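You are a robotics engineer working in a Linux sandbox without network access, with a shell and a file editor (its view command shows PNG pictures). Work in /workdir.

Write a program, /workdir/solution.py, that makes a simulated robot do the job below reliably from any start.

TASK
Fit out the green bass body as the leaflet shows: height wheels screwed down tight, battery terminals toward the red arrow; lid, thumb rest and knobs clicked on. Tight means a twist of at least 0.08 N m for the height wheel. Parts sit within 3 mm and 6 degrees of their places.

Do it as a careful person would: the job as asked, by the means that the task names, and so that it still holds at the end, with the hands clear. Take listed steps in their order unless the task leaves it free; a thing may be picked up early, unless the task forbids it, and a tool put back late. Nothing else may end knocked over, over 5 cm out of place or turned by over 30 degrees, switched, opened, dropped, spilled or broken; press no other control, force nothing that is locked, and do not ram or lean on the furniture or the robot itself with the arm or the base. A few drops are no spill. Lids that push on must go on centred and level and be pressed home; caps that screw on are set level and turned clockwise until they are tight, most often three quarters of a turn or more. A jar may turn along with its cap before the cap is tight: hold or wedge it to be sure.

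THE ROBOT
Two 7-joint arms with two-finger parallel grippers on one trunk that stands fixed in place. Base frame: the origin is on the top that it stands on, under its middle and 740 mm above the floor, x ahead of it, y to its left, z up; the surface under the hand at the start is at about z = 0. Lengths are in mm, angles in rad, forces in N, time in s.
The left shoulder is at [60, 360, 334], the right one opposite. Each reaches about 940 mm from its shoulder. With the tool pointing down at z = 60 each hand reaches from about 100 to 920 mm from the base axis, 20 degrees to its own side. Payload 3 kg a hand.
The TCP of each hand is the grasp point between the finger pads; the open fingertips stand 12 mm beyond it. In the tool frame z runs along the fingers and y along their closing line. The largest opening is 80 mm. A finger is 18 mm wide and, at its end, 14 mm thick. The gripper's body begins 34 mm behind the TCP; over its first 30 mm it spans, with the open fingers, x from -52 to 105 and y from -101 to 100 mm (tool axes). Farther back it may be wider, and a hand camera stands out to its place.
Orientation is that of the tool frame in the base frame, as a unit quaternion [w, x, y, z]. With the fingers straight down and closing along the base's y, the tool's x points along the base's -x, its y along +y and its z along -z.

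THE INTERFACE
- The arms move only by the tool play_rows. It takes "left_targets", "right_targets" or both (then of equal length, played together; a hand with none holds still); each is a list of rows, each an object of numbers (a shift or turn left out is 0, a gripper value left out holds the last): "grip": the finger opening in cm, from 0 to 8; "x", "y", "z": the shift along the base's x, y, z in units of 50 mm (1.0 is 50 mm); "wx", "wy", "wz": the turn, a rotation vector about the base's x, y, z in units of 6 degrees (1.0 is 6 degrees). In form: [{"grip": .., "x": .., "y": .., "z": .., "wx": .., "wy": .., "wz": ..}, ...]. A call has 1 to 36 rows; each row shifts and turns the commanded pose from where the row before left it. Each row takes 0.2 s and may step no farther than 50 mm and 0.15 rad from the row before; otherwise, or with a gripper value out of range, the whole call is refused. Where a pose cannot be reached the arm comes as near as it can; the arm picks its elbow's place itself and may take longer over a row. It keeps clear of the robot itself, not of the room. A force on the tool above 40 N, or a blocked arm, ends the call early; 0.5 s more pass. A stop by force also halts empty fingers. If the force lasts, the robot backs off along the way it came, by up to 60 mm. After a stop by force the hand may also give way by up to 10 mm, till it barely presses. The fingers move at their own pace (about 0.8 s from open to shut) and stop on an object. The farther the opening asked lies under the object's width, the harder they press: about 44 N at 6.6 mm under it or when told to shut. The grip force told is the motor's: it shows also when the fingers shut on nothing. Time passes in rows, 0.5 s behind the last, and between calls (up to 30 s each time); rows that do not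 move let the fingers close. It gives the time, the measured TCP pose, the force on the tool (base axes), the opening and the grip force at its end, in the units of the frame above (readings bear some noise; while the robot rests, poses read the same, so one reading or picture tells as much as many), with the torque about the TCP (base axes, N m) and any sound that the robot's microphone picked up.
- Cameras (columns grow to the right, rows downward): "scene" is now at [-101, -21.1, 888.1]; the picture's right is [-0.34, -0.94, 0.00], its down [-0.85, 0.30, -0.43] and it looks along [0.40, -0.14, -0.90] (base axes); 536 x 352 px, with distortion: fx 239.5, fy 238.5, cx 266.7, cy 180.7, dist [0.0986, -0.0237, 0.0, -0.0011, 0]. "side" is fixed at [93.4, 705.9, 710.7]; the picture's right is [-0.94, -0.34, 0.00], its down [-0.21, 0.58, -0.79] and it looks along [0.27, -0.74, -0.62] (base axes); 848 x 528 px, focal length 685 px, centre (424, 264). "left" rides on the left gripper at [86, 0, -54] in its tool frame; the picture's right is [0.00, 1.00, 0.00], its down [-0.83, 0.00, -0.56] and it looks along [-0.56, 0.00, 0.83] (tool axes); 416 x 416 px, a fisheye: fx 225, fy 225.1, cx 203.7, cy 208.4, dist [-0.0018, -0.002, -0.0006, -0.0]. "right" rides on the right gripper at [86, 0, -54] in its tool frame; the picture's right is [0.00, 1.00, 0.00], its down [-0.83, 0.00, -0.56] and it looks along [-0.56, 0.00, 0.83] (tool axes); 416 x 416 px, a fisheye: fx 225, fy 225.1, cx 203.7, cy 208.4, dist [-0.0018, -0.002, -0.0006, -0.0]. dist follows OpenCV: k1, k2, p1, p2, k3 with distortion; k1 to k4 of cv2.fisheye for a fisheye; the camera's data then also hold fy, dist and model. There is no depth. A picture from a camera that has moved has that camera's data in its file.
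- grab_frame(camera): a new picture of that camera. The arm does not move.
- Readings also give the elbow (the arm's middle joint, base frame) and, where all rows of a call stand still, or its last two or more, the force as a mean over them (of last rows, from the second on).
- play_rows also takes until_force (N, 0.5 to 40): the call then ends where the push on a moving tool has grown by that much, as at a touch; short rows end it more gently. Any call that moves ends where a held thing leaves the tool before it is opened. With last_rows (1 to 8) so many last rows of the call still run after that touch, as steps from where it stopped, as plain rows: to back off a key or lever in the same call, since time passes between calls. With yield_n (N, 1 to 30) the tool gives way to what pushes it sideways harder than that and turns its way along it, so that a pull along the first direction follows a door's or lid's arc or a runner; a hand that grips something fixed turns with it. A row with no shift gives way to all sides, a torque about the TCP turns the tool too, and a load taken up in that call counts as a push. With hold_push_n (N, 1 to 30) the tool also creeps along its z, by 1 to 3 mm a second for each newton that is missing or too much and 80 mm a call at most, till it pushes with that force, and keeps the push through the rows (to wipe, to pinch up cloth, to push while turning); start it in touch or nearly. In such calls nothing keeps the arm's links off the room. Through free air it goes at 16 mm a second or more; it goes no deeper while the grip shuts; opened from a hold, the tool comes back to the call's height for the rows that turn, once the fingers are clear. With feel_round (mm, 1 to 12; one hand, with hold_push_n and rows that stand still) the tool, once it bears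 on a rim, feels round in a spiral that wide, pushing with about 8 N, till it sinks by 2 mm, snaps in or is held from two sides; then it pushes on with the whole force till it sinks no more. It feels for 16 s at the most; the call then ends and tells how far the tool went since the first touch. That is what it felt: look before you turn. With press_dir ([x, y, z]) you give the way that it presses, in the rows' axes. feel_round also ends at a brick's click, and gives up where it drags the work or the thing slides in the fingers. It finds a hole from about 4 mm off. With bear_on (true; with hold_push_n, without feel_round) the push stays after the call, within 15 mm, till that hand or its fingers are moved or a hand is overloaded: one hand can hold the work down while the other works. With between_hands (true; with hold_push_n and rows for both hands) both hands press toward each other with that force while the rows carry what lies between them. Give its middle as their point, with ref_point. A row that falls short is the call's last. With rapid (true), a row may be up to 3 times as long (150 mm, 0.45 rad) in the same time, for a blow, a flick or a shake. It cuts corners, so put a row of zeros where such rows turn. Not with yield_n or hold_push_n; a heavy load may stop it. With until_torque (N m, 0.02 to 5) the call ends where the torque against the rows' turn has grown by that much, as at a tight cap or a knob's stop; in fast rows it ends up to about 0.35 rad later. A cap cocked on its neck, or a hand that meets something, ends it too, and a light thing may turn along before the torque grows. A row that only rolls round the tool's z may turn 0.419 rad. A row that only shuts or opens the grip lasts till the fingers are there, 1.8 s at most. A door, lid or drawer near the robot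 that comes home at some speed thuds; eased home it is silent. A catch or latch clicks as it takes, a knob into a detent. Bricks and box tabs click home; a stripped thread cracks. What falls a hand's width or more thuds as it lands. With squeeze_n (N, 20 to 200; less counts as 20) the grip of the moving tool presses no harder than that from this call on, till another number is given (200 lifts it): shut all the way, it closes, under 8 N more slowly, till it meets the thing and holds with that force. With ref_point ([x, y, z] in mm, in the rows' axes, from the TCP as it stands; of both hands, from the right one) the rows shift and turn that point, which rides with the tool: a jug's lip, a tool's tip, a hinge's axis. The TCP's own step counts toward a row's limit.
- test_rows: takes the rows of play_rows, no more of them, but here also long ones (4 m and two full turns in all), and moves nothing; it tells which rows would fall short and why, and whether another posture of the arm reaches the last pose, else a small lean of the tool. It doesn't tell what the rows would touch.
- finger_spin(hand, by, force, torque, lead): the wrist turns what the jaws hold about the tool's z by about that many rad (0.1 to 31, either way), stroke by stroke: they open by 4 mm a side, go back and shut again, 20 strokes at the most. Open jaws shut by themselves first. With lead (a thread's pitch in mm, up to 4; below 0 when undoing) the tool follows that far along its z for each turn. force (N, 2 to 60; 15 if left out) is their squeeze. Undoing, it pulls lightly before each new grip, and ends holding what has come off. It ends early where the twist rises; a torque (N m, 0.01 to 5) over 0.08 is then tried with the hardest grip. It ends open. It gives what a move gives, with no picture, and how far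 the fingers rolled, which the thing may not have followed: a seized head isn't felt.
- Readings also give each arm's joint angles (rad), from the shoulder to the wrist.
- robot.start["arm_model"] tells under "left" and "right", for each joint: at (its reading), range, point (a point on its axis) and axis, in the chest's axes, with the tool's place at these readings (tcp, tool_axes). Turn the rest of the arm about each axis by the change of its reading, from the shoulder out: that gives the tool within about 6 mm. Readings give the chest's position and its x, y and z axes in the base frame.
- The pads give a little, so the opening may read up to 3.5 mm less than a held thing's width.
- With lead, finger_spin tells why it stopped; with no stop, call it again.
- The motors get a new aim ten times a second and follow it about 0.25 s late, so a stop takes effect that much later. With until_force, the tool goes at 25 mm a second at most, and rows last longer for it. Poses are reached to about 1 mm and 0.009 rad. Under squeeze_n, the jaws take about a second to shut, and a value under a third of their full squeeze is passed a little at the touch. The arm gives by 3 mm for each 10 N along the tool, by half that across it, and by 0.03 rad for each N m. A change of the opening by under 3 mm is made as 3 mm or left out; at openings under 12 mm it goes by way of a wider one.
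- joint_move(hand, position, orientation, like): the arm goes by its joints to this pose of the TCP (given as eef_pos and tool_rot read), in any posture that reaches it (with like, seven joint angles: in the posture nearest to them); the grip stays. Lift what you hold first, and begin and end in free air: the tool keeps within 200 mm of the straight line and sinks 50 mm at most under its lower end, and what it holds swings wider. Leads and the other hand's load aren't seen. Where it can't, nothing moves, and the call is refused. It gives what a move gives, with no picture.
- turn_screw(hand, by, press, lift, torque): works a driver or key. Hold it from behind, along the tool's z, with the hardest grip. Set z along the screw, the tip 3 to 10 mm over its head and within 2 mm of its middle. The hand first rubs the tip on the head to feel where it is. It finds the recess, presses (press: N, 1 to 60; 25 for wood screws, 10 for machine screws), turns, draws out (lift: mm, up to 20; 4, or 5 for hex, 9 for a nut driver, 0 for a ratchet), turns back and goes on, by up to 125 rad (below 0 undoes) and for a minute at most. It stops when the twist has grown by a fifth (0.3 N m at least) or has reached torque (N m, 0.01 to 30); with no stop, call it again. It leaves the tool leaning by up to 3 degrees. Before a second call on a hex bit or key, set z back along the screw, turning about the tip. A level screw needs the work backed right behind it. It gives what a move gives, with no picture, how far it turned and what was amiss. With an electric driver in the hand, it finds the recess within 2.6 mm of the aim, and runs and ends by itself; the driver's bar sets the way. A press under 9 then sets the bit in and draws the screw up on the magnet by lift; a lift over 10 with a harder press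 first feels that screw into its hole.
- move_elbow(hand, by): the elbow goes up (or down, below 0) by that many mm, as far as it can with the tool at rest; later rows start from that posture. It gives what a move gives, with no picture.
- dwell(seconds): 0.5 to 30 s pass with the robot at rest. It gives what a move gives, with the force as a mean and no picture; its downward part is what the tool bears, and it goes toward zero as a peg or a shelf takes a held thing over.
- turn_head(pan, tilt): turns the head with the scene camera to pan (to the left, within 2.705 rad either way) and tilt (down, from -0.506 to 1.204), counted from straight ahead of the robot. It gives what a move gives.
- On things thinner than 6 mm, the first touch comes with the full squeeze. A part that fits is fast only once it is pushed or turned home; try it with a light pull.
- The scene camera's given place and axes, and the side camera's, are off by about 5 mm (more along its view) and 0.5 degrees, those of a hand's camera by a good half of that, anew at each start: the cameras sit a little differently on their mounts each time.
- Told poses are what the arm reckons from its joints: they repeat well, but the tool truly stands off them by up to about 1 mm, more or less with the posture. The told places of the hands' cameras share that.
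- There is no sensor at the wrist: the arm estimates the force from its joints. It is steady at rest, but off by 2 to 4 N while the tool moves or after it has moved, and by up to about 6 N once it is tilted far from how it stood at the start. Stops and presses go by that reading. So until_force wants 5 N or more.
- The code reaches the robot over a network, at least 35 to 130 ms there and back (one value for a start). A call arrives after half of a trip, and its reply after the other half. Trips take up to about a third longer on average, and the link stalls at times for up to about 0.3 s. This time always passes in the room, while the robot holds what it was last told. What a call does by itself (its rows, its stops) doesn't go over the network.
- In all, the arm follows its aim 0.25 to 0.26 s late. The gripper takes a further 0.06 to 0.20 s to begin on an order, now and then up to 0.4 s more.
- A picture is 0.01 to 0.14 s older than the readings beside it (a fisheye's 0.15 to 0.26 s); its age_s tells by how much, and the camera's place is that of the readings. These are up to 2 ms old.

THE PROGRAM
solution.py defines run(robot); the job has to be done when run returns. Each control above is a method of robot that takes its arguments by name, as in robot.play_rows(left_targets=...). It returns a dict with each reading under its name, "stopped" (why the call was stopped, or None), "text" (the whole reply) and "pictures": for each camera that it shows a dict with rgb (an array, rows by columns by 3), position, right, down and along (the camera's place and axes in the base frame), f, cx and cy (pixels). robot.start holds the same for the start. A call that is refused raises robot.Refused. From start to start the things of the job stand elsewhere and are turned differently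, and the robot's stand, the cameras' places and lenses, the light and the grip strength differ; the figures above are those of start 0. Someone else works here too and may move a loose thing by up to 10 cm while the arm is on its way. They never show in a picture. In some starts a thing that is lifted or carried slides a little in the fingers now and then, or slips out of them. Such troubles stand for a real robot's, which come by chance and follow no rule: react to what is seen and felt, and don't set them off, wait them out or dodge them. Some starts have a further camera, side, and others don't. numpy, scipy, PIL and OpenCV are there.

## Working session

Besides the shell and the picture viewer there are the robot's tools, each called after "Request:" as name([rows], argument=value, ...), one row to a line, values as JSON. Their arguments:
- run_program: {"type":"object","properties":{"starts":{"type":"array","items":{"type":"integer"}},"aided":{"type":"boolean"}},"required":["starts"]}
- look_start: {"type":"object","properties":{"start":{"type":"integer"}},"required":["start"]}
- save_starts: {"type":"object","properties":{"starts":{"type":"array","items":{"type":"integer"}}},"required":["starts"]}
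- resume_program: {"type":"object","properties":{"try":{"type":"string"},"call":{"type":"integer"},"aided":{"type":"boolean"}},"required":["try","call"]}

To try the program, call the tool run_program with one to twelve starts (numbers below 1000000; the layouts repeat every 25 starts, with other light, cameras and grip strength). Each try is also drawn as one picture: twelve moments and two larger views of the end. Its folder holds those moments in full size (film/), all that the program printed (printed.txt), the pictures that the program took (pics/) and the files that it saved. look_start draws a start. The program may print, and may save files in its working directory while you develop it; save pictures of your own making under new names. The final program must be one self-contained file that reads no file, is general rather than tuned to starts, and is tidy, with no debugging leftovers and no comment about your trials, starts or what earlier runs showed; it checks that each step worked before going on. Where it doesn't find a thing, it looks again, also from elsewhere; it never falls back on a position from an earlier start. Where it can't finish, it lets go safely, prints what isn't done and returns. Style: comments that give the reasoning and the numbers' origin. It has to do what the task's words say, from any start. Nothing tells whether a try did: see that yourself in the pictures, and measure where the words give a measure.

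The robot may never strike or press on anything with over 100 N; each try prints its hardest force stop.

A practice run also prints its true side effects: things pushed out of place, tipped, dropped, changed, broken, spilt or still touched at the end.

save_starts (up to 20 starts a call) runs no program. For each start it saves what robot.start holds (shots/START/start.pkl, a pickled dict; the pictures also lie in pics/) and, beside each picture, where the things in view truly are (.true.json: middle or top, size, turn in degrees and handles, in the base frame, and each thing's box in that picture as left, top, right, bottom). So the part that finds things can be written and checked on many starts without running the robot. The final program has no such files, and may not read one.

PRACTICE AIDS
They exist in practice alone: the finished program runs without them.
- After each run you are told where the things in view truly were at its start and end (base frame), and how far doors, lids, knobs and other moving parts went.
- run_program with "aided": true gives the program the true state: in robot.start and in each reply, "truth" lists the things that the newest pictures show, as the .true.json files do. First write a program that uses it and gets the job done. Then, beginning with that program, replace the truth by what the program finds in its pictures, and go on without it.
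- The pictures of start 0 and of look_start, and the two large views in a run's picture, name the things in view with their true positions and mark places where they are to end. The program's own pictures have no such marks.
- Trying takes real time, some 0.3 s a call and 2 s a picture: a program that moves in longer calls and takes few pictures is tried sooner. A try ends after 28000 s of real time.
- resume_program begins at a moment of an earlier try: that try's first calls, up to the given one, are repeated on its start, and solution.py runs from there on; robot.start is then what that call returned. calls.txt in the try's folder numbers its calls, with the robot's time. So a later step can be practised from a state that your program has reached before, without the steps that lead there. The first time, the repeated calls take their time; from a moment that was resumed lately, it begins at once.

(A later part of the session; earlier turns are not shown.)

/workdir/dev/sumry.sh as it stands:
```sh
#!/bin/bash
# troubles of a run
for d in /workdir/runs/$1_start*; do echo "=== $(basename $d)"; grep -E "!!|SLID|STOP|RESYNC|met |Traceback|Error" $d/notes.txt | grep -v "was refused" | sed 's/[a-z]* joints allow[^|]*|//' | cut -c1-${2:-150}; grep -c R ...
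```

Request:
run_program(starts=[125,126,127,128,129,130,131,132,133,134,135,136], aided=true)

```text
start 125: the program ran to its end; ended at 1365 s after 853 calls; force stops 0; side effects: none; picture: runs/024_start125/film.png
truly, at the start (base frame, mm): pickup pad middle [111.0, -560.0, 6.0], turned -48.0 degrees; soapbar pickup middle [495.0, -656.0, 10.0], turned 120.0 degrees; pickup pad middle [393.0, -483.0, 6.0], turned -70.0 degrees; soapbar pickup middle [548.0, -553.0, 10.0], turned -176.0 degrees; bridge bar middle [311.0, 108.0, 6.0], turned -90.0 degrees; saddle middle [404.0, 283.0, 8.0], turned 54.0 degrees; saddle middle [178.0, 139.0, 8.0], turned -108.0 degrees; saddle middle [222.0, 207.0, 8.0], turned 177.0 degrees; saddle middle [440.0, 300.0, 8.0], turned -49.0 degrees; tailpiece middle [322.0, 199.0, 7.0], turned 58.0 degrees; nine-volt battery middle [396.0, -660.0, 9.0], turned -96.0 degrees; height wheel middle [133.0, 272.0, 4.0], turned 54.0 degrees; height wheel middle [628.0, 190.0, 4.0], turned -132.0 degrees; battery lid middle [221.0, -481.0, 7.0], turned -97.0 degrees; wooden thumb rest middle [418.0, 116.0, 8.0], turned 130.0 degrees; black knurled knob middle [584.0, 98.0, 9.0], turned -138.0 degrees
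truly, at the end (base frame, mm): pickup pad middle [325.0, -225.0, 32.0], turned 90.0 degrees; soapbar pickup middle [324.0, -123.0, 47.0], turned -90.0 degrees; pickup pad middle [324.0, -122.0, 32.0], turned -90.0 degrees; soapbar pickup middle [324.0, -225.0, 47.0], turned -90.0 degrees; bridge bar middle [324.0, -53.0, 59.0], turned -90.0 degrees; saddle middle [315.0, -53.0, 67.0], turned 91.0 degrees; saddle middle [334.0, -52.0, 67.0], turned -90.0 degrees; saddle middle [353.0, -53.0, 67.0], turned 90.0 degrees; saddle middle [296.0, -53.0, 67.0], turned -89.0 degrees; tailpiece middle [324.0, 4.0, 52.0], turned 90.0 degrees; nine-volt battery middle [428.0, -69.0, 35.0], turned -90.0 degrees; height wheel middle [278.0, -53.0, 49.0], turned -2.0 degrees; height wheel middle [370.0, -52.0, 49.0], turned -160.0 degrees; battery lid middle [428.0, -69.0, 51.0], turned 90.0 degrees; wooden thumb rest middle [402.0, -174.0, 53.0], turned 90.0 degrees; black knurled knob middle [204.0, -60.0, 56.0], turned -169.0 degrees
done 19 troubles 2 sim 1365.2 real 2156 ['pickup: the pickup is no longer where it was', "black knob: the left arm can't get down to the black knob that way"]

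start 126: the program ran to its end; ended at 1449 s after 926 calls; force stops 0; side effects: none; picture: runs/024_start126/film.png
truly, at the start (base frame, mm): pickup pad middle [239.0, -439.0, 6.0], turned -4.0 degrees; soapbar pickup middle [598.0, -403.0, 10.0], turned -120.0 degrees; pickup pad middle [434.0, -517.0, 6.0], turned -62.0 degrees; soapbar pickup middle [557.0, -543.0, 10.0], turned 97.0 degrees; bridge bar middle [441.0, 179.0, 6.0], turned 79.0 degrees; saddle middle [644.0, 250.0, 8.0], turned -163.0 degrees; saddle middle [544.0, 142.0, 8.0], turned 128.0 degrees; saddle middle [113.0, 83.0, 8.0], turned -119.0 degrees; saddle middle [369.0, 303.0, 8.0], turned 109.0 degrees; tailpiece middle [226.0, 195.0, 7.0], turned -86.0 degrees; nine-volt battery middle [143.0, -466.0, 9.0], turned 141.0 degrees; height wheel middle [63.0, -55.0, 4.0], turned 109.0 degrees; height wheel middle [317.0, 180.0, 4.0], turned 73.0 degrees; battery lid middle [386.0, -410.0, 7.0], turned 86.0 degrees; wooden thumb rest middle [455.0, 289.0, 8.0], turned -75.0 degrees; black knurled knob middle [560.0, 315.0, 9.0], turned 101.0 degrees
truly, at the end (base frame, mm): pickup pad middle [325.0, -174.0, 32.0], turned 91.0 degrees; soapbar pickup middle [325.0, -175.0, 47.0], turned -90.0 degrees; pickup pad middle [325.0, -73.0, 32.0], turned 90.0 degrees; soapbar pickup middle [324.0, -73.0, 47.0], turned 90.0 degrees; bridge bar middle [325.0, -3.0, 59.0], turned 90.0 degrees; saddle middle [315.0, -3.0, 67.0], turned 90.0 degrees; saddle middle [335.0, -3.0, 67.0], turned 90.0 degrees; saddle middle [353.0, -3.0, 67.0], turned -90.0 degrees; saddle middle [296.0, -3.0, 67.0], turned 90.0 degrees; tailpiece middle [325.0, 54.0, 52.0], turned 90.0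 degrees; nine-volt battery middle [429.0, -19.0, 35.0], turned -90.0 degrees; height wheel middle [278.0, -3.0, 49.0], turned 136.0 degrees; height wheel middle [370.0, -3.0, 49.0], turned 44.0 degrees; battery lid middle [428.0, -19.0, 51.0], turned 90.0 degrees; wooden thumb rest middle [403.0, -125.0, 53.0], turned -90.0 degrees; black knurled knob middle [226.0, 33.0, 56.0], turned 46.0 degrees
done 19 troubles 6 sim 1448.5 real 2292 ['tailpiece: the tailpiece slipped out of the right hand', 'chrome knob: the chrome knob is no longer where it was']

start 127: the program ran to its end; ended at 1759 s after 1120 calls; force stops 0; side effects: none; picture: runs/024_start127/film.png
truly, at the start (base frame, mm): pickup pad middle [510.0, -354.0, 6.0], turned 111.0 degrees; soapbar pickup middle [240.0, -315.0, 10.0], turned 63.0 degrees; pickup pad middle [264.0, -218.0, 6.0], turned -83.0 degrees; soapbar pickup middle [671.0, -286.0, 10.0], turned -10.0 degrees; bridge bar middle [346.0, 437.0, 6.0], turned 77.0 degrees; saddle middle [449.0, 531.0, 8.0], turned -124.0 degrees; saddle middle [471.0, 428.0, 8.0], turned -174.0 degrees; saddle middle [507.0, 500.0, 8.0], turned 36.0 degrees; saddle middle [341.0, 551.0, 8.0], turned -64.0 degrees; tailpiece middle [119.0, 195.0, 7.0], turned -145.0 degrees; nine-volt battery middle [466.0, -231.0, 9.0], turned 41.0 degrees; height wheel middle [640.0, 370.0, 4.0], turned 167.0 degrees; height wheel middle [588.0, 386.0, 4.0], turned 116.0 degrees; battery lid middle [123.0, -186.0, 7.0], turned -14.0 degrees; wooden thumb rest middle [691.0, 384.0, 8.0], turned 82.0 degrees; black knurled knob middle [414.0, 620.0, 9.0], turned 76.0 degrees
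truly, at the end (base frame, mm): pickup pad middle [375.0, 127.0, 32.0], turned 90.0 degrees; soapbar pickup middle [375.0, 127.0, 47.0], turned 90.0 degrees; pickup pad middle [375.0, 25.0, 32.0], turned -90.0 degrees; soapbar pickup middle [375.0, 24.0, 47.0], turned 90.0 degrees; bridge bar middle [374.0, 196.0, 59.0], turned 90.0 degrees; saddle middle [383.0, 196.0, 67.0], turned -90.0 degrees; saddle middle [365.0, 196.0, 67.0], turned 90.0 degrees; saddle middle [402.0, 196.0, 67.0], turned -90.0 degrees; saddle middle [346.0, 196.0, 67.0], turned -90.0 degrees; tailpiece middle [374.0, 253.0, 52.0], turned -90.0 degrees; height wheel middle [328.0, 197.0, 49.0], turned -133.0 degrees; height wheel middle [420.0, 197.0, 49.0], turned 117.0 degrees; battery lid middle [478.0, 180.0, 51.0], turned 90.0 degrees; wooden thumb rest middle [453.0, 75.0, 53.0], turned 90.0 degrees; black knurled knob middle [254.0, 189.0, 56.0], turned 46.0 degrees; black knurled knob middle [276.0, 232.0, 56.0], turned -163.0 degrees
done 19 troubles 1 sim 1759.0 real 2597 ['thumb rest: the thumb rest is no longer where it was']

start 128: the program ran to its end; ended at 1403 s after 901 calls; force stops 2, the hardest at 40 N; side effects: none; picture: runs/024_start128/film.png
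truly, at the start (base frame, mm): pickup pad middle [608.0, -469.0, 6.0], turned 35.0 degrees; soapbar pickup middle [457.0, -649.0, 10.0], turned 99.0 degrees; pickup pad middle [310.0, -517.0, 6.0], turned -80.0 degrees; bridge bar middle [337.0, 137.0, 6.0], turned 164.0 degrees; saddle middle [526.0, 328.0, 8.0], turned -109.0 degrees; saddle middle [321.0, 317.0, 8.0], turned 73.0 degrees; saddle middle [479.0, 136.0, 8.0], turned -161.0 degrees; saddle middle [211.0, 194.0, 8.0], turned -83.0 degrees; tailpiece middle [598.0, 119.0, 7.0], turned -153.0 degrees; nine-volt battery middle [410.0, -480.0, 9.0], turned -93.0 degrees; height wheel middle [535.0, 146.0, 4.0], turned -139.0 degrees; height wheel middle [544.0, 240.0, 4.0], turned -125.0 degrees; battery lid middle [324.0, -604.0, 7.0], turned -116.0 degrees; wooden thumb rest middle [421.0, 196.0, 8.0], turned -94.0 degrees; black knurled knob middle [372.0, 232.0, 9.0], turned -170.0 degrees; black knurled knob middle [467.0, 92.0, 9.0], turned 128.0 degrees
truly, at the end (base frame, mm): soapbar pickup middle [325.0, -122.0, 47.0], turned 90.0 degrees; pickup pad middle [324.0, -122.0, 32.0], turned -90.0 degrees; soapbar pickup middle [325.0, -225.0, 47.0], turned -90.0 degrees; bridge bar middle [324.0, -53.0, 59.0], turned 90.0 degrees; saddle middle [315.0, -53.0, 67.0], turned -91.0 degrees; saddle middle [353.0, -53.0, 67.0], turned 90.0 degrees; saddle middle [296.0, -54.0, 67.0], turned 90.0 degrees; saddle middle [334.0, -53.0, 67.0], turned -90.0 degrees; tailpiece middle [325.0, 4.0, 52.0], turned -90.0 degrees; nine-volt battery middle [429.0, -71.0, 35.0], turned -91.0 degrees; height wheel middle [278.0, -53.0, 49.0], turned -168.0 degrees; height wheel middle [370.0, -52.0, 49.0],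 turned -156.0 degrees; battery lid middle [428.0, -69.0, 51.0], turned -90.0 degrees; wooden thumb rest middle [403.0, -174.0, 53.0], turned -90.0 degrees; black knurled knob middle [226.0, -17.0, 56.0], turned 154.0 degrees; black knurled knob middle [204.0, -60.0, 56.0], turned 71.0 degrees
done 19 troubles 4 sim 1402.8 real 2173 ['height wheel: the height wheel slipped out of the left hand', 'saddle: the saddle slipped out of the left hand']

start 129: the program ran to its end; ended at 1628 s after 1047 calls; force stops 1, the hardest at 40 N; side effects: none; picture: runs/024_start129/film.png
truly, at the start (base frame, mm): pickup pad middle [408.0, -430.0, 6.0], turned -111.0 degrees; soapbar pickup middle [407.0, -524.0, 10.0], turned 35.0 degrees; pickup pad middle [305.0, -468.0, 6.0], turned -117.0 degrees; soapbar pickup middle [128.0, -509.0, 10.0], turned 7.0 degrees; bridge bar middle [399.0, 158.0, 6.0], turned -94.0 degrees; saddle middle [283.0, 315.0, 8.0], turned 88.0 degrees; saddle middle [64.0, 117.0, 8.0], turned 22.0 degrees; saddle middle [246.0, 164.0, 8.0], turned -6.0 degrees; saddle middle [320.0, 357.0, 8.0], turned 168.0 degrees; tailpiece middle [541.0, 181.0, 7.0], turned 175.0 degrees; nine-volt battery middle [186.0, -618.0, 9.0], turned 122.0 degrees; height wheel middle [229.0, 217.0, 4.0], turned 49.0 degrees; height wheel middle [232.0, 280.0, 4.0], turned -116.0 degrees; battery lid middle [317.0, -563.0, 7.0], turned 111.0 degrees; wooden thumb rest middle [421.0, 258.0, 8.0], turned -173.0 degrees; black knurled knob middle [295.0, 212.0, 9.0], turned 87.0 degrees
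truly, at the end (base frame, mm): pickup pad middle [274.0, -73.0, 32.0], turned 90.0 degrees; soapbar pickup middle [275.0, -73.0, 47.0], turned 90.0 degrees; pickup pad middle [275.0, -175.0, 32.0], turned 90.0 degrees; soapbar pickup middle [275.0, -175.0, 47.0], turned -89.0 degrees; bridge bar middle [274.0, -3.0, 59.0], turned 90.0 degrees; saddle middle [265.0, -3.0, 67.0], turned 90.0 degrees; saddle middle [303.0, -3.0, 67.0], turned -89.0 degrees; saddle middle [246.0, -3.0, 67.0], turned -90.0 degrees; saddle middle [284.0, -3.0, 67.0], turned -90.0 degrees; tailpiece middle [275.0, 53.0, 52.0], turned 90.0 degrees; nine-volt battery middle [378.0, -21.0, 35.0], turned -90.0 degrees; height wheel middle [320.0, -3.0, 49.0], turned 20.0 degrees; height wheel middle [228.0, -3.0, 49.0], turned -140.0 degrees; battery lid middle [378.0, -20.0, 51.0], turned -90.0 degrees; wooden thumb rest middle [353.0, -125.0, 53.0], turned 90.0 degrees; black knurled knob middle [176.0, 33.0, 56.0], turned 148.0 degrees
done 19 troubles 8 sim 1628.2 real 2414 ['chrome knob: the chrome knob could not be set down', 'chrome knob: the chrome knob could not be set down']

start 130: the program ran to its end; ended at 1449 s after 897 calls; force stops 1, the hardest at 40 N; side effects: none; picture: runs/024_start130/film.png
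truly, at the start (base frame, mm): pickup pad middle [146.0, -248.0, 6.0], turned 31.0 degrees; soapbar pickup middle [650.0, -377.0, 10.0], turned 157.0 degrees; pickup pad middle [346.0, -261.0, 6.0], turned -127.0 degrees; soapbar pickup middle [434.0, -401.0, 10.0], turned -104.0 degrees; bridge bar middle [347.0, 512.0, 6.0], turned -166.0 degrees; saddle middle [496.0, 500.0, 8.0], turned 77.0 degrees; saddle middle [197.0, 492.0, 8.0], turned 155.0 degrees; saddle middle [230.0, 513.0, 8.0], turned -80.0 degrees; saddle middle [540.0, 531.0, 8.0], turned -18.0 degrees; tailpiece middle [506.0, 392.0, 7.0], turned -70.0 degrees; nine-volt battery middle [564.0, -213.0, 9.0], turned 134.0 degrees; height wheel middle [544.0, 483.0, 4.0], turned 142.0 degrees; height wheel middle [293.0, 399.0, 4.0], turned -99.0 degrees; battery lid middle [317.0, -418.0, 7.0], turned -1.0 degrees; wooden thumb rest middle [686.0, 432.0, 8.0], turned -93.0 degrees; black knurled knob middle [617.0, 378.0, 9.0], turned -108.0 degrees
truly, at the end (base frame, mm): soapbar pickup middle [375.0, 24.0, 47.0], turned -90.0 degrees; pickup pad middle [375.0, 128.0, 32.0], turned -89.0 degrees; soapbar pickup middle [375.0, 127.0, 47.0], turned -90.0 degrees; bridge bar middle [375.0, 198.0, 59.0], turned 90.0 degrees; saddle middle [366.0, 198.0, 67.0], turned 90.0 degrees; saddle middle [404.0, 198.0, 67.0], turned 90.0 degrees; saddle middle [384.0, 197.0, 67.0], turned -90.0 degrees; saddle middle [347.0, 198.0, 67.0], turned -90.0 degrees; tailpiece middle [374.0, 253.0, 52.0], turned -90.0 degrees; nine-volt battery middle [478.0, 179.0, 35.0], turned -90.0 degrees; height wheel middle [420.0, 197.0, 49.0], turned 111.0 degrees; height wheel middle [328.0, 197.0, 49.0], turned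 -99.0 degrees; battery lid middle [478.0, 180.0, 51.0], turned 91.0 degrees; wooden thumb rest middle [453.0, 75.0, 53.0], turned -90.0 degrees; black knurled knob middle [254.0, 190.0, 56.0], turned 9.0 degrees; black knurled knob middle [276.0, 233.0, 56.0], turned -173.0 degrees
done 19 troubles 3 sim 1448.8 real 2187 ['pad: joint_move was refused: it found no way there; nothing moved', 'tailpiece: the tailpiece is no longer where it was']

start 131: the program ran to its end; ended at 1408 s after 852 calls; force stops 0; side effects: none; picture: runs/024_start131/film.png
truly, at the start (base frame, mm): pickup pad middle [194.0, -225.0, 6.0], turned 42.0 degrees; soapbar pickup middle [514.0, -236.0, 10.0], turned 79.0 degrees; pickup pad middle [346.0, -226.0, 6.0], turned -90.0 degrees; soapbar pickup middle [604.0, -377.0, 10.0], turned 64.0 degrees; bridge bar middle [431.0, 349.0, 6.0], turned 118.0 degrees; saddle middle [290.0, 366.0, 8.0], turned -168.0 degrees; saddle middle [287.0, 400.0, 8.0], turned -178.0 degrees; saddle middle [214.0, 471.0, 8.0], turned -122.0 degrees; saddle middle [524.0, 458.0, 8.0], turned 172.0 degrees; tailpiece middle [654.0, 487.0, 7.0], turned 76.0 degrees; nine-volt battery middle [278.0, -319.0, 9.0], turned 55.0 degrees; height wheel middle [316.0, 327.0, 4.0], turned 88.0 degrees; height wheel middle [425.0, 500.0, 4.0], turned 66.0 degrees; battery lid middle [367.0, -368.0, 7.0], turned -38.0 degrees; wooden thumb rest middle [435.0, 419.0, 8.0], turned -9.0 degrees; black knurled knob middle [446.0, 594.0, 9.0], turned 120.0 degrees
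truly, at the end (base frame, mm): pickup pad middle [375.0, 25.0, 32.0], turned -90.0 degrees; soapbar pickup middle [375.0, 127.0, 47.0], turned 90.0 degrees; pickup pad middle [375.0, 127.0, 32.0], turned -90.0 degrees; soapbar pickup middle [376.0, 25.0, 47.0], turned 90.0 degrees; bridge bar middle [376.0, 197.0, 59.0], turned 90.0 degrees; saddle middle [385.0, 197.0, 67.0], turned 90.0 degrees; saddle middle [366.0, 197.0, 67.0], turned 90.0 degrees; saddle middle [404.0, 197.0, 67.0], turned -90.0 degrees; saddle middle [348.0, 197.0, 67.0], turned 90.0 degrees; tailpiece middle [375.0, 253.0, 52.0], turned 90.0 degrees; nine-volt battery middle [479.0, 179.0, 35.0], turned -90.0 degrees; height wheel middle [329.0, 197.0, 49.0], turned 28.0 degrees; height wheel middle [421.0, 197.0, 49.0], turned 28.0 degrees; battery lid middle [479.0, 180.0, 51.0], turned 90.0 degrees; wooden thumb rest middle [453.0, 75.0, 53.0], turned -90.0 degrees; black knurled knob middle [277.0, 233.0, 56.0], turned -60.0 degrees
done 19 troubles 1 sim 1408.0 real 2154 ['height wheel: the height wheel is no longer where it was']

start 132: the program ran to its end; ended at 1238 s after 793 calls; force stops 0; side effects: none; picture: runs/024_start132/film.png
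truly, at the start (base frame, mm): pickup pad middle [304.0, -591.0, 6.0], turned 101.0 degrees; soapbar pickup middle [98.0, -501.0, 10.0], turned -101.0 degrees; pickup pad middle [270.0, -525.0, 6.0], turned -95.0 degrees; soapbar pickup middle [466.0, -565.0, 10.0], turned 1.0 degrees; bridge bar middle [401.0, 116.0, 6.0], turned -78.0 degrees; saddle middle [269.0, 293.0, 8.0], turned 24.0 degrees; saddle middle [439.0, 268.0, 8.0], turned 119.0 degrees; saddle middle [603.0, 90.0, 8.0], turned 91.0 degrees; saddle middle [558.0, 120.0, 8.0], turned 49.0 degrees; tailpiece middle [551.0, 239.0, 7.0], turned 39.0 degrees; nine-volt battery middle [125.0, -654.0, 9.0], turned 121.0 degrees; height wheel middle [102.0, -16.0, 4.0], turned -110.0 degrees; height wheel middle [181.0, 174.0, 4.0], turned 131.0 degrees; battery lid middle [604.0, -513.0, 7.0], turned -133.0 degrees; wooden thumb rest middle [241.0, 131.0, 8.0], turned -60.0 degrees; black knurled knob middle [300.0, 125.0, 9.0], turned 97.0 degrees
truly, at the end (base frame, mm): pickup pad middle [325.0, -123.0, 32.0], turned 90.0 degrees; soapbar pickup middle [325.0, -225.0, 47.0], turned -90.0 degrees; pickup pad middle [325.0, -225.0, 32.0], turned -90.0 degrees; soapbar pickup middle [325.0, -123.0, 47.0], turned 90.0 degrees; bridge bar middle [324.0, -54.0, 59.0], turned -90.0 degrees; saddle middle [333.0, -54.0, 67.0], turned -90.0 degrees; saddle middle [295.0, -54.0, 67.0], turned 90.0 degrees; saddle middle [352.0, -54.0, 67.0], turned 90.0 degrees; saddle middle [314.0, -54.0, 67.0], turned 90.0 degrees; tailpiece middle [324.0, 3.0, 52.0], turned -90.0 degrees; nine-volt battery middle [428.0, -70.0, 35.0], turned -90.0 degrees; height wheel middle [278.0, -53.0, 49.0], turned -79.0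 degrees; height wheel middle [370.0, -53.0, 49.0], turned 101.0 degrees; battery lid middle [428.0, -70.0, 51.0], turned 90.0 degrees; wooden thumb rest middle [403.0, -175.0, 53.0], turned -90.0 degrees; black knurled knob middle [204.0, -60.0, 56.0], turned 67.0 degrees
done 19 troubles 0 sim 1237.8 real 1923 []

start 133: the program ran to its end; ended at 1158 s after 695 calls; force stops 0; side effects: none; picture: runs/024_start133/film.png
truly, at the start (base frame, mm): pickup pad middle [379.0, -417.0, 6.0], turned -112.0 degrees; soapbar pickup middle [647.0, -577.0, 10.0], turned 144.0 degrees; pickup pad middle [254.0, -501.0, 6.0], turned -102.0 degrees; soapbar pickup middle [534.0, -573.0, 10.0], turned -156.0 degrees; bridge bar middle [373.0, 171.0, 6.0], turned -55.0 degrees; saddle middle [283.0, 264.0, 8.0], turned -20.0 degrees; saddle middle [325.0, 247.0, 8.0], turned 123.0 degrees; saddle middle [267.0, 187.0, 8.0], turned 27.0 degrees; saddle middle [522.0, 307.0, 8.0], turned -49.0 degrees; tailpiece middle [525.0, 238.0, 7.0], turned -95.0 degrees; nine-volt battery middle [164.0, -444.0, 9.0], turned 77.0 degrees; height wheel middle [557.0, 160.0, 4.0], turned -98.0 degrees; height wheel middle [478.0, 127.0, 4.0], turned -139.0 degrees; battery lid middle [399.0, -599.0, 7.0], turned -113.0 degrees; wooden thumb rest middle [475.0, 192.0, 8.0], turned -177.0 degrees; black knurled knob middle [473.0, 368.0, 9.0], turned 177.0 degrees
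truly, at the end (base frame, mm): pickup pad middle [375.0, -174.0, 32.0], turned -90.0 degrees; soapbar pickup middle [375.0, -175.0, 47.0], turned -90.0 degrees; pickup pad middle [375.0, -73.0, 32.0], turned 90.0 degrees; soapbar pickup middle [375.0, -73.0, 47.0], turned -90.0 degrees; bridge bar middle [374.0, -3.0, 59.0], turned -90.0 degrees; saddle middle [403.0, -4.0, 67.0], turned -90.0 degrees; saddle middle [365.0, -3.0, 67.0], turned 90.0 degrees; saddle middle [384.0, -3.0, 67.0], turned 90.0 degrees; saddle middle [346.0, -3.0, 67.0], turned -90.0 degrees; tailpiece middle [375.0, 53.0, 52.0], turned -90.0 degrees; nine-volt battery middle [479.0, -20.0, 35.0], turned -90.0 degrees; height wheel middle [421.0, -3.0, 49.0], turned -129.0 degrees; height wheel middle [329.0, -3.0, 49.0], turned -140.0 degrees; battery lid middle [479.0, -20.0, 51.0], turned -90.0 degrees; wooden thumb rest middle [453.0, -125.0, 53.0], turned 90.0 degrees; black knurled knob middle [277.0, 33.0, 56.0], turned 148.0 degrees
done 19 troubles 0 sim 1158.2 real 1900 []

start 134: the program ran to its end; ended at 1316 s after 851 calls; force stops 0; side effects: none; picture: runs/024_start134/film.png
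truly, at the start (base frame, mm): pickup pad middle [242.0, -304.0, 6.0], turned -142.0 degrees; soapbar pickup middle [529.0, -219.0, 10.0], turned -96.0 degrees; pickup pad middle [397.0, -320.0, 6.0], turned -63.0 degrees; soapbar pickup middle [654.0, -238.0, 10.0], turned 162.0 degrees; bridge bar middle [482.0, 524.0, 6.0], turned -162.0 degrees; saddle middle [204.0, 374.0, 8.0], turned -167.0 degrees; saddle middle [364.0, 480.0, 8.0], turned 139.0 degrees; saddle middle [574.0, 316.0, 8.0], turned 115.0 degrees; saddle middle [570.0, 371.0, 8.0], turned -132.0 degrees; tailpiece middle [650.0, 428.0, 7.0], turned -121.0 degrees; nine-volt battery middle [101.0, -11.0, 9.0], turned -24.0 degrees; height wheel middle [246.0, 499.0, 4.0], turned 127.0 degrees; height wheel middle [432.0, 352.0, 4.0], turned 89.0 degrees; battery lid middle [146.0, -102.0, 7.0], turned -46.0 degrees; wooden thumb rest middle [487.0, 366.0, 8.0], turned -78.0 degrees; black knurled knob middle [361.0, 365.0, 9.0], turned 96.0 degrees
truly, at the end (base frame, mm): pickup pad middle [375.0, 25.0, 32.0], turned -90.0 degrees; soapbar pickup middle [375.0, 128.0, 47.0], turned -90.0 degrees; pickup pad middle [375.0, 127.0, 32.0], turned -90.0 degrees; soapbar pickup middle [375.0, 26.0, 47.0], turned -90.0 degrees; bridge bar middle [375.0, 197.0, 59.0], turned 90.0 degrees; saddle middle [404.0, 197.0, 67.0], turned 90.0 degrees; saddle middle [347.0, 197.0, 67.0], turned 90.0 degrees; saddle middle [385.0, 197.0, 67.0], turned 90.0 degrees; saddle middle [366.0, 197.0, 67.0], turned -90.0 degrees; tailpiece middle [375.0, 253.0, 52.0], turned -90.0 degrees; nine-volt battery middle [478.0, 180.0, 35.0], turned -90.0 degrees; height wheel middle [329.0, 197.0, 49.0], turned 114.0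 degrees; height wheel middle [421.0, 197.0, 49.0], turned 72.0 degrees; battery lid middle [479.0, 180.0, 51.0], turned 90.0 degrees; wooden thumb rest middle [453.0, 75.0, 53.0], turned -90.0 degrees; black knurled knob middle [277.0, 233.0, 56.0], turned 95.0 degrees
done 19 troubles 1 sim 1316.4 real 2110 ['height wheel: the height wheel is no longer where it was']

start 135: the program ran to its end; ended at 1322 s after 864 calls; force stops 0; side effects: none; picture: runs/024_start135/film.png
truly, at the start (base frame, mm): pickup pad middle [141.0, -568.0, 6.0], turned 155.0 degrees; soapbar pickup middle [335.0, -616.0, 10.0], turned 116.0 degrees; pickup pad middle [375.0, -535.0, 6.0], turned -100.0 degrees; soapbar pickup middle [221.0, -458.0, 10.0], turned -114.0 degrees; bridge bar middle [632.0, 257.0, 6.0], turned -23.0 degrees; saddle middle [175.0, 280.0, 8.0], turned -14.0 degrees; saddle middle [555.0, 205.0, 8.0], turned 120.0 degrees; saddle middle [183.0, 235.0, 8.0], turned -4.0 degrees; saddle middle [596.0, 88.0, 8.0], turned -136.0 degrees; tailpiece middle [376.0, 302.0, 7.0], turned -163.0 degrees; nine-volt battery middle [49.0, -216.0, 9.0], turned -78.0 degrees; height wheel middle [221.0, 166.0, 4.0], turned -87.0 degrees; height wheel middle [439.0, 110.0, 4.0], turned 25.0 degrees; battery lid middle [235.0, -585.0, 7.0], turned 93.0 degrees; wooden thumb rest middle [136.0, 143.0, 8.0], turned -168.0 degrees; black knurled knob middle [457.0, 170.0, 9.0], turned -165.0 degrees
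truly, at the end (base frame, mm): pickup pad middle [325.0, -225.0, 32.0], turned -89.0 degrees; soapbar pickup middle [324.0, -123.0, 47.0], turned 91.0 degrees; pickup pad middle [326.0, -123.0, 32.0], turned -89.0 degrees; soapbar pickup middle [324.0, -224.0, 47.0], turned -90.0 degrees; bridge bar middle [323.0, -53.0, 59.0], turned -90.0 degrees; saddle middle [352.0, -53.0, 67.0], turned -90.0 degrees; saddle middle [295.0, -54.0, 67.0], turned 90.0 degrees; saddle middle [314.0, -53.0, 67.0], turned -90.0 degrees; saddle middle [333.0, -54.0, 67.0], turned -90.0 degrees; tailpiece middle [323.0, 3.0, 52.0], turned 90.0 degrees; nine-volt battery middle [428.0, -69.0, 35.0], turned -89.0 degrees; height wheel middle [277.0, -53.0, 49.0], turned -116.0 degrees; height wheel middle [369.0, -53.0, 49.0], turned 26.0 degrees; battery lid middle [428.0, -69.0, 51.0], turned -89.0 degrees; wooden thumb rest middle [402.0, -174.0, 53.0], turned 90.0 degrees; black knurled knob middle [225.0, -17.0, 56.0], turned 168.0 degrees
done 19 troubles 1 sim 1321.5 real 2118 ['battery: joint_move was refused: it found no way there; nothing moved']

start 136: the program ran to its end; ended at 1340 s after 861 calls; force stops 0; side effects: none; picture: runs/024_start136/film.png
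truly, at the start (base frame, mm): pickup pad middle [437.0, -494.0, 6.0], turned -81.0 degrees; soapbar pickup middle [401.0, -411.0, 10.0], turned -96.0 degrees; pickup pad middle [196.0, -437.0, 6.0], turned -98.0 degrees; soapbar pickup middle [558.0, -551.0, 10.0], turned -142.0 degrees; bridge bar middle [403.0, 241.0, 6.0], turned 163.0 degrees; saddle middle [465.0, 114.0, 8.0], turned -49.0 degrees; saddle middle [267.0, 309.0, 8.0], turned 169.0 degrees; saddle middle [560.0, 117.0, 8.0], turned 148.0 degrees; saddle middle [613.0, 151.0, 8.0], turned -59.0 degrees; tailpiece middle [352.0, 365.0, 7.0], turned -97.0 degrees; nine-volt battery middle [345.0, -580.0, 9.0], turned 51.0 degrees; height wheel middle [243.0, 201.0, 4.0], turned 20.0 degrees; height wheel middle [307.0, 235.0, 4.0], turned -63.0 degrees; battery lid middle [422.0, -574.0, 7.0], turned 49.0 degrees; wooden thumb rest middle [189.0, 238.0, 8.0], turned 62.0 degrees; black knurled knob middle [469.0, 217.0, 9.0], turned -9.0 degrees
truly, at the end (base frame, mm): pickup pad middle [275.0, -73.0, 32.0], turned 90.0 degrees; soapbar pickup middle [275.0, -73.0, 47.0], turned 90.0 degrees; pickup pad middle [275.0, -176.0, 32.0], turned -90.0 degrees; soapbar pickup middle [275.0, -175.0, 47.0], turned 90.0 degrees; bridge bar middle [274.0, -4.0, 59.0], turned -90.0 degrees; saddle middle [284.0, -4.0, 67.0], turned -89.0 degrees; saddle middle [246.0, -4.0, 67.0], turned 90.0 degrees; saddle middle [265.0, -4.0, 67.0], turned 90.0 degrees; saddle middle [303.0, -4.0, 67.0], turned -90.0 degrees; tailpiece middle [274.0, 53.0, 52.0], turned 90.0 degrees; nine-volt battery middle [379.0, -20.0, 35.0], turned -90.0 degrees; height wheel middle [229.0, -3.0, 49.0], turned 51.0 degrees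; height wheel middle [321.0, -3.0, 49.0], turned -124.0 degrees; battery lid middle [379.0, -20.0, 51.0], turned 90.0 degrees; wooden thumb rest middle [353.0, -125.0, 53.0], turned 90.0 degrees; black knurled knob middle [177.0, 33.0, 56.0], turned -41.0 degrees
done 19 troubles 0 sim 1339.8 real 2076 []
```

```bash
cd /workdir; rm -rf runs/00* runs/01[0-9]_start*/shots runs/01[0-9]_start*/pics; dev/sumry.sh 024 130 | sed -E 's/ +/ /g'
```

```text
=== 024_start125
[155 t=232 s33] !! pickup: the pickup is no longer where it was
[538 t=959 s88] STOP play_rows the right tool went since the first touch: [0.2, -0.5, 0.2] | stopped in row 1 (right hand): it sa
[538 t=959 s88] RESYNC [ 0.42 -0.83 -4.3 ]
[649 t=1090 s102] !! black knob: the left arm can't get down to the black knob that way
[675 t=1126 s106] STOP play_rows the right tool went since the first touch: [0.1, -0.5, 0.2] | stopped in row 1 (right hand): it 
[675 t=1126 s106] RESYNC [ 0.27 -0.36 -7.4 ]
[780 t=1260 s116] SLID chrome knob 1.55
[841 t=1350 s121] STOP play_rows the left tool went since the first touch: [-0.3, 0.2, 0.2] | stopped in row 1 (left hand): it sa
[841 t=1350 s121] RESYNC [-0.05 0.46 -8.3 ]
0
=== 024_start126
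[328 t=563 s53] !! height wheel: no clear way for the right arm
[400 t=819 s60] STOP play_rows stopped in row 4 (left hand): the held thing left the tool; the commanded pose is now the measured
[400 t=819 s60] RESYNC [-0.29 0.32 -0.57]
[400 t=819 s60] !! bridge: the bridge slipped out of the left hand
[560 t=998 s86] !! saddle: no clear way for the left arm
[658 t=1117 s99] STOP play_rows stopped in row 4 (right hand): the held thing left the tool; the commanded pose is now the measur
[658 t=1117 s99] RESYNC [ 0.06 -0.22 0.16]
[658 t=1117 s99] !! tailpiece: the tailpiece slipped out of the right hand
[878 t=1396 s132] STOP play_rows the right tool went since the first touch: [0.8, -0.7, -2.3] | stopped in row 1 (right hand): it
[878 t=1396 s132] RESYNC [ 1.45 -1.54 -9.4 ]
[893 t=1411 s133] !! chrome knob: the chrome knob is no longer where it was
[922 t=1443 s139] STOP play_rows the right tool went since the first touch: [-0.1, -0.2, -1.2] | heard: snap | stopped in row 1 (
[922 t=1443 s139] RESYNC [ -0.82 -0.63 -10.4 ]
7
=== 024_start127
[654 t=1161 s120] STOP play_rows the left tool went since the first touch: [-0.9, -0.6, 0.1] | stopped in row 1 (left hand): it s
[654 t=1161 s120] RESYNC [-0.75 -0.85 -4. ]
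[704 t=1222 s127] !! thumb rest: the thumb rest is no longer where it was
[1041 t=1668 s166] STOP play_rows the right tool went since the first touch: [-0.3, -0.7, 0.1] | stopped in row 1 (right hand): i
[1041 t=1668 s166] RESYNC [-0.38 -0.83 -7.5 ]
[1072 t=1698 s170] SLID chrome knob 1.52
[1075 t=1710 s170] STOP play_rows the right tool went since the first touch: [0.1, -0.7, 0.2] | stopped in row 1 (right hand): it
[1075 t=1710 s170] RESYNC [-0. -0.65 -7.7 ]
9
=== 024_start128
[125 t=197 s27] STOP play_rows stops so far: 1, the hardest at 40 N | stopped in row 9 (right hand): the force on the tool passed
[125 t=197 s27] RESYNC [12.63 24.11 2.09]
[126 t=198 s27] STOP play_rows stops so far: 2, the hardest at 40 N | stopped in row 2 (right hand): the force on the tool passed
[126 t=198 s27] RESYNC [ 0.6 0.6 -14.1]
[126 t=198 s27] !! pad: the right arm was stopped: stopped in row 2 (right hand): the force on the tool passed its limit at 40 N (
[331 t=591 s53] STOP play_rows stops so far: 2, the hardest at 40 N | stopped in row 4 (left hand): the held thing left the tool;
[331 t=591 s53] RESYNC [-0.46 0.43 -2.93]
[331 t=591 s53] !! height wheel: the height wheel slipped out of the left hand
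[363 t=627 s60] !! height wheel: the height wheel slipped out of the left hand
[440 t=840 s72] SLID bridge 2.98
[490 t=898 s81] STOP joint_move stops so far: 2, the hardest at 40 N | stopped (left hand): the held thing left the tool; the comm
[490 t=898 s81] !! saddle: the saddle slipped out of the left hand
[575 t=991 s98] SLID saddle 2.44
[830 t=1304 s130] STOP play_rows the left tool went since the first touch: [0.5, 0.7, -8.8] | stops so far: 2, the hardest at 40 
[830 t=1304 s130] RESYNC [ 0.18 0.99 -8.8 ]
[886 t=1375 s135] SLID chrome knob 1.44
[889 t=1388 s135] STOP play_rows the left tool went since the first touch: [-0.6, 0.2, -0.1] | stops so far: 2, the hardest at 40
[889 t=1388 s135] RESYNC [-1.3 0.79 -8. ]
0
=== 024_start129
[309 t=561 s49] !! height wheel: the height wheel is no longer where it was
[358 t=619 s55] RESYNC [-0.25 0.34 0.84]
[548 t=969 s81] STOP joint_move stops so far: 1, the hardest at 40 N | stopped (right hand): the held thing left the tool; the com
[548 t=969 s81] !! saddle: the saddle slipped out of the right hand
[641 t=1069 s98] SLID tailpiece 1.34
[852 t=1326 s123] STOP play_rows stops so far: 1, the hardest at 40 N | stopped in row 4 (right hand): the held thing left the to
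[852 t=1326 s123] RESYNC [-0.51 -0.25 -0.24]
[852 t=1326 s123] !! chrome knob: the chrome knob slipped out of the right hand
[937 t=1455 s133] !! chrome knob: the chrome knob could not be set down
[956 t=1488 s133] !! chrome knob: the chrome knob could not be set down
[973 t=1518 s133] !! chrome knob: the chrome knob could not be set down
[990 t=1550 s133] !! chrome knob: the chrome knob could not be set down
[1035 t=1614 s140] STOP play_rows the left tool went since the first touch: [-0.3, 0.4, 0.0] | stops so far: 1, the hardest at 40
[1035 t=1614 s140] RESYNC [-0.16 0.17 -8.1 ]
4
=== 024_start130
[132 t=207 s29] STOP play_rows stops so far: 1, the hardest at 40 N | stopped in row 7 (right hand): the force on the tool passed
[132 t=207 s29] RESYNC [-27.01 -16.31 1.24]
[147 t=224 s31] !! pad: the left arm can't get down to the pad that way
[451 t=879 s71] STOP play_rows the left tool went since the first touch: [0.6, 1.4, -4.0] | stops so far: 1, the hardest at 40 N 
[451 t=879 s71] RESYNC [ 1.04 1.03 -4. ]
[525 t=966 s82] SLID saddle 1.25
[588 t=1042 s89] !! tailpiece: the tailpiece is no longer where it was
[832 t=1365 s118] SLID chrome knob 1.40
4
=== 024_start131
[263 t=422 s47] !! height wheel: the height wheel is no longer where it was
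[299 t=471 s53] STOP play_rows the left tool went since the first touch: [-0.1, 0.0, 0.0] | stopped in row 1 (left hand): it sank
[299 t=471 s53] RESYNC [ -0.34 -0.06 -17.2 ]
[580 t=1063 s91] STOP play_rows the left tool went since the first touch: [-0.6, -0.5, 0.2] | stopped in row 1 (left hand): it sa
[580 t=1063 s91] RESYNC [ -1.1 -0.24 -13.4 ]
[758 t=1300 s110] STOP play_rows the right tool went since the first touch: [-0.3, -0.9, 0.2] | stopped in row 1 (right hand): it
[758 t=1300 s110] RESYNC [-0.28 -0.29 -6.4 ]
[788 t=1328 s114] SLID chrome knob 1.81
0
=== 024_start132
[722 t=1137 s110] SLID chrome knob 1.43
0
=== 024_start133
[409 t=803 s74] STOP play_rows the right tool went since the first touch: [-1.4, -1.7, -4.1] | stopped in row 1 (right hand): it 
[409 t=803 s74] RESYNC [-1.12 -1.08 -4.2 ]
[439 t=839 s79] STOP play_rows the right tool went since the first touch: [-0.8, -0.8, -6.0] | stopped in row 1 (right hand): it 
[439 t=839 s79] RESYNC [-0.28 -0.05 -6.2 ]
[592 t=1036 s99] STOP play_rows the left tool went since the first touch: [-0.2, 0.1, 0.1] | stopped in row 1 (left hand): it san
[592 t=1036 s99] RESYNC [-0.2 0.57 -7.6 ]
[623 t=1072 s103] STOP play_rows the left tool went since the first touch: [-0.6, 0.6, -8.8] | stopped in row 1 (left hand): it s
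[623 t=1072 s103] RESYNC [ 0.02 0.64 -8.5 ]
0
=== 024_start134
[244 t=321 s46] !! height wheel: the height wheel is no longer where it was
[543 t=948 s87] STOP play_rows the left tool went since the first touch: [-0.4, -0.2, 0.1] | stopped in row 1 (left hand): it san
[543 t=948 s87] RESYNC [-0.04 0.14 -4.7 ]
2
=== 024_start135
[277 t=494 s50] STOP play_rows the right tool went since the first touch: [0.0, 0.0, -0.1] | stopped in row 1 (right hand): it sa
[277 t=494 s50] RESYNC [ 0. -0.58 -17.4 ]
[539 t=931 s85] STOP play_rows the right tool went since the first touch: [-0.3, -0.4, 0.2] | stopped in row 1 (right hand): it s
[539 t=931 s85] RESYNC [-0.13 -0.94 -4.3 ]
[849 t=1297 s119] SLID chrome knob 1.37
[852 t=1308 s119] STOP play_rows the left tool went since the first touch: [-0.1, -1.0, 0.0] | stopped in row 1 (left hand): it s
[852 t=1308 s119] RESYNC [-0.03 -1.15 -7.3 ]
4
=== 024_start136
[504 t=912 s76] STOP play_rows the left tool went since the first touch: [-0.8, -0.8, -3.9] | stopped in row 1 (left hand): it sa
[504 t=912 s76] RESYNC [-0.85 -1.49 -4.3 ]
[848 t=1325 s118] STOP play_rows the left tool went since the first touch: [-0.5, 1.5, -8.3] | stopped in row 1 (left hand): it s
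[848 t=1325 s118] RESYNC [-0.2 1.08 -8.1 ]
0
```

```bash
cd /workdir/runs; sed -n '120,128p' 024_start128/spy.txt | cut -c1-330; grep -E "^\[1[12][0-9] " 024_start128/notes.txt | cut -c1-150 | grep -v " fit "| head -8; echo; sed -n '128,134p' 024_start130/spy.txt | cut -c1-330; grep -E "^\[1[23][0-9] " 024_start130/notes.txt | cut -c1-150| head -6; echo; grep -m1 "passed its limit" 024_start129/spy.txt | cut -c1-400; grep -E "^\[(8[5-9]|9[0-4])[0-9] " 024_start129/notes.txt | grep -v " fit " | cut -c1-190 | head -30
```

```text
120 t=189.3 grab_frame {'camera': 'right'} ->  
121 t=189.3 test_rows {'right_targets': '7 rows {"x": 0.084, "y": -0.032, "z": -0.26, "wx": -0.0, "wy": -0.0, "wz": 0.032}'} ->  every row is in reach
122 t=190.4 play_rows {'right_targets': '1 rows {"x": 0.018, "y": -0.024, "z": 0.004, "wx": -0.001, "wy": -0.0, "wz": 0.063, "grip": 8.0}'} -> pos [585.6, -514.2, 78.1] F [-3.6, 1.1, -0.1] w 80.0 g 0.0 right joints allow a turn about the tool's z of: [3.142, -4.538]
123 t=193.8 play_rows {'right_targets': '14 rows {"x": 0.022, "y": -0.006, "z": -0.072}', 'until_force': 10} -> pos [600.3, -518.2, 28.2] F [-3.6, 1.8, -1.8] w 80.0 g 0.2 right joints allow a turn about the tool's z of: [3.142, -4.712]
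124 t=195.0 play_rows {'right_targets': '3 rows {"z": -0.04}'} -> pos [600.5, -518.1, 24.2] F [-4.7, 3.9, 2.2] w 80.0 g 0.0 right joints allow a turn about the tool's z of: [3.142, -4.712]
125 t=197.3 play_rows {'right_targets': '14 rows {"x": -0.04, "y": -0.068}'} -> pos [585.1, -541.4, 24.4] F [-18.2, 4.6, 26.3] w 80.0 g 0.0 right joints allow a turn about the tool's z of: [3.316, -4.712] | stops so far: 1, the hardest at 40 N | stopped in row 9 (right hand): the force on the tool passed its limit at 40 N (the r
126 t=198.1 play_rows {'right_targets': '3 rows {"z": 0.094}'} -> pos [585.7, -540.8, 24.3] F [-1.4, 2.5, 0.5] w 80.0 g 0.0 right joints allow a turn about the tool's z of: [3.316, -4.712] | stops so far: 2, the hardest at 40 N | stopped in row 2 (right hand): the force on the tool passed its limit at 40 N (the readings are from
127 t=199.7 play_rows {'right_targets': '5 rows {"z": 0.164}'} -> pos [584.8, -540.7, 65.3] F [-5.3, 4.4, -0.1] w 80.0 g 0.1 right joints allow a turn about the tool's z of: [3.142, -4.538] | stops so far: 2, the hardest at 40 N
128 t=199.7 test_rows {'right_targets': '3 rows {"x": -0.004, "y": -0.168, "z": -0.264, "wx": -0.046, "wy": -0.002, "wz": 0.8}'} ->  every row is in reach
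[114 t=183 s26] SEATED pad [-0.31  0.63  0.32] 0.01 0.89 -0.03
[114 t=183 s26] == 1 pad things 19
[116 t=183 s26] plan pad [ 608. -467.] right drag [-28. -48.   0.] cost 4.6 yaw -15 lean 20 open 80
[120 t=189 s27] find_again pad 1.28 [ 1.04 -0.04] 0.38
[125 t=197 s27] STOP play_rows right joints allow a turn about the tool's z of: [3.316, -4.712] | stops so far: 1, the hardest at 40 N | stopped in ro
[125 t=197 s27] RESYNC [12.63 24.11  2.09]
[126 t=198 s27] STOP play_rows right joints allow a turn about the tool's z of: [3.316, -4.712] | stops so far: 2, the hardest at 40 N | stopped in ro
[126 t=198 s27] RESYNC [  0.6   0.6 -14.1]

128 t=199.3 test_rows {'right_targets': '7 rows {"x": -0.146, "y": -0.076, "z": -0.198, "wx": -0.001, "wy": 0.001, "wz": -0.019}'} ->  every row is in reach
129 t=200.9 play_rows {'right_targets': '1 rows {"x": 0.006, "y": 0.02, "z": -0.006, "wx": -0.002, "wy": 0.002, "wz": -0.037}'} -> pos [178.8, -228.3, 64.8] F [3.3, -0.4, 2.4] w 54.9 g 0.0 right joints allow a turn about the tool's z of: [2.094, -4.712]
130 t=204.2 play_rows {'right_targets': '13 rows {"x": -0.046, "y": -0.026, "z": -0.056}', 'until_force': 10} -> pos [148.8, -245.9, 28.4] F [2.4, 0.1, 2.0] w 0.0 g 25.3 right joints allow a turn about the tool's z of: [2.094, -4.538]
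131 t=205.4 play_rows {'right_targets': '3 rows {"z": -0.04}'} -> pos [149.2, -245.8, 24.5] F [1.8, 1.0, 12.1] w 0.0 g 25.6 right joints allow a turn about the tool's z of: [2.269, -4.538]
132 t=207.4 play_rows {'right_targets': '14 rows {"x": 0.068, "y": 0.04}'} -> pos [169.3, -234.0, 23.7] F [3.3, -1.2, 5.6] w 0.0 g 25.6 right joints allow a turn about the tool's z of: [2.269, -4.538] | stops so far: 1, the hardest at 40 N | stopped in row 7 (right hand): the force on the tool passed its limit at 40 N (the readi
133 t=208.7 play_rows {'right_targets': '3 rows {"z": 0.094}'} -> pos [169.3, -234.2, 37.4] F [3.4, -0.3, 2.2] w 0.0 g 0.1 right joints allow a turn about the tool's z of: [2.094, -4.712] | stops so far: 1, the hardest at 40 N
134 t=209.9 play_rows {'right_targets': '3 rows {"x": 0.154, "y": 0.09, "z": 0.15, "grip": 8.0}'} -> pos [192.3, -220.2, 60.4] F [1.4, -0.6, 1.2] w 79.9 g 0.1 right joints allow a turn about the tool's z of: [2.094, -3.84] | stops so far: 1, the hardest at 40 N
[120 t=192 s28] SEATED pad [ 0.1   0.53 -0.6 ] 0.66 0.85 -0.00
[120 t=192 s28] == 1 pad things 19
[122 t=192 s28] plan pad [ 145. -250.] right drag [47. 28.  0.] cost 4.0 yaw 31 lean -50 open 0
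[127 t=199 s29] find_again pad 1.64 [-0.86  0.37] -0.22
[132 t=207 s29] STOP play_rows right joints allow a turn about the tool's z of: [2.269, -4.538] | stops so far: 1, the hardest at 40 N | stopped in ro
[132 t=207 s29] RESYNC [-27.01 -16.31   1.24]

358 t=619.2 play_rows {'left_targets': '4 rows {"x": 0.002, "y": -0.002, "z": -0.08}', 'until_force': 10} -> pos [394.7, 397.3, 12.8] F [0.6, -0.5, 0.5] w 36.3 g 0.0 left joints allow a turn about the tool's z of: [3.665, -4.014] | stops so far: 1, the hardest at 40 N | stopped in row 4 (left hand): the force on the tool passed its limit at 40 N (the readings are from after the stop); the commande
[851 t=1324 s123] grip chrome knob 19.50 37.60
[852 t=1326 s123] STOP play_rows right joints allow a turn about the tool's z of: [2.618, -4.538] | stops so far: 1, the hardest at 40 N | stopped in row 4 (right hand): the held thing left 
[852 t=1326 s123] RESYNC [-0.51 -0.25 -0.24]
[852 t=1326 s123] !! chrome knob: the chrome knob slipped out of the right hand
[865 t=1345 s126] TRUE None FOUND 2.02 (array([1., 0., 0.]), array([ 507.51, -528.79,    9.7 ]), -117)
[867 t=1345 s126] plan chrome knob [ 508. -529.] right awkward cost 2.9 yaw 153 lean -0 open 32
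[870 t=1349 s127] find_again chrome knob 1.37 [-0.31  0.44] -4.95
[874 t=1354 s127] grip chrome knob 17.50 37.30
[882 t=1377 s127] set [393.82 156.75] 0.79
[898 t=1396 s131] TRUE None FOUND 1.90 (array([1., 0., 0.]), array([394.57, 157.7 ,   9.7 ]), -8)
[903 t=1403 s131] plan chrome knob [395. 158.] left tip cost 1.8 yaw 172 lean 29 open 33
[908 t=1409 s132] find_again chrome knob 1.08 [ 7.24 -0.41] 3.41
[910 t=1409 s132] plan chrome knob [402. 156.] left tip cost 0.8 yaw 176 lean 29 open 33
[913 t=1412 s133] find_again chrome knob 1.10 [ 3.23 -0.83] -7.96
[917 t=1418 s133] grip chrome knob 19.10 36.60
[924 t=1432 s133] set [391.77 163.02] 8.62
[928 t=1439 s133] set [391.8  203.02] 8.48
[932 t=1446 s133] set [391.8  243.02] 8.63
[936 t=1454 s133] set [391.82 283.02] 8.78
[937 t=1455 s133] !! chrome knob: the chrome knob could not be set down
[941 t=1462 s133] set [391.82 323.02] 8.84
[947 t=1473 s133] set [411.84 363.02] 8.96
```

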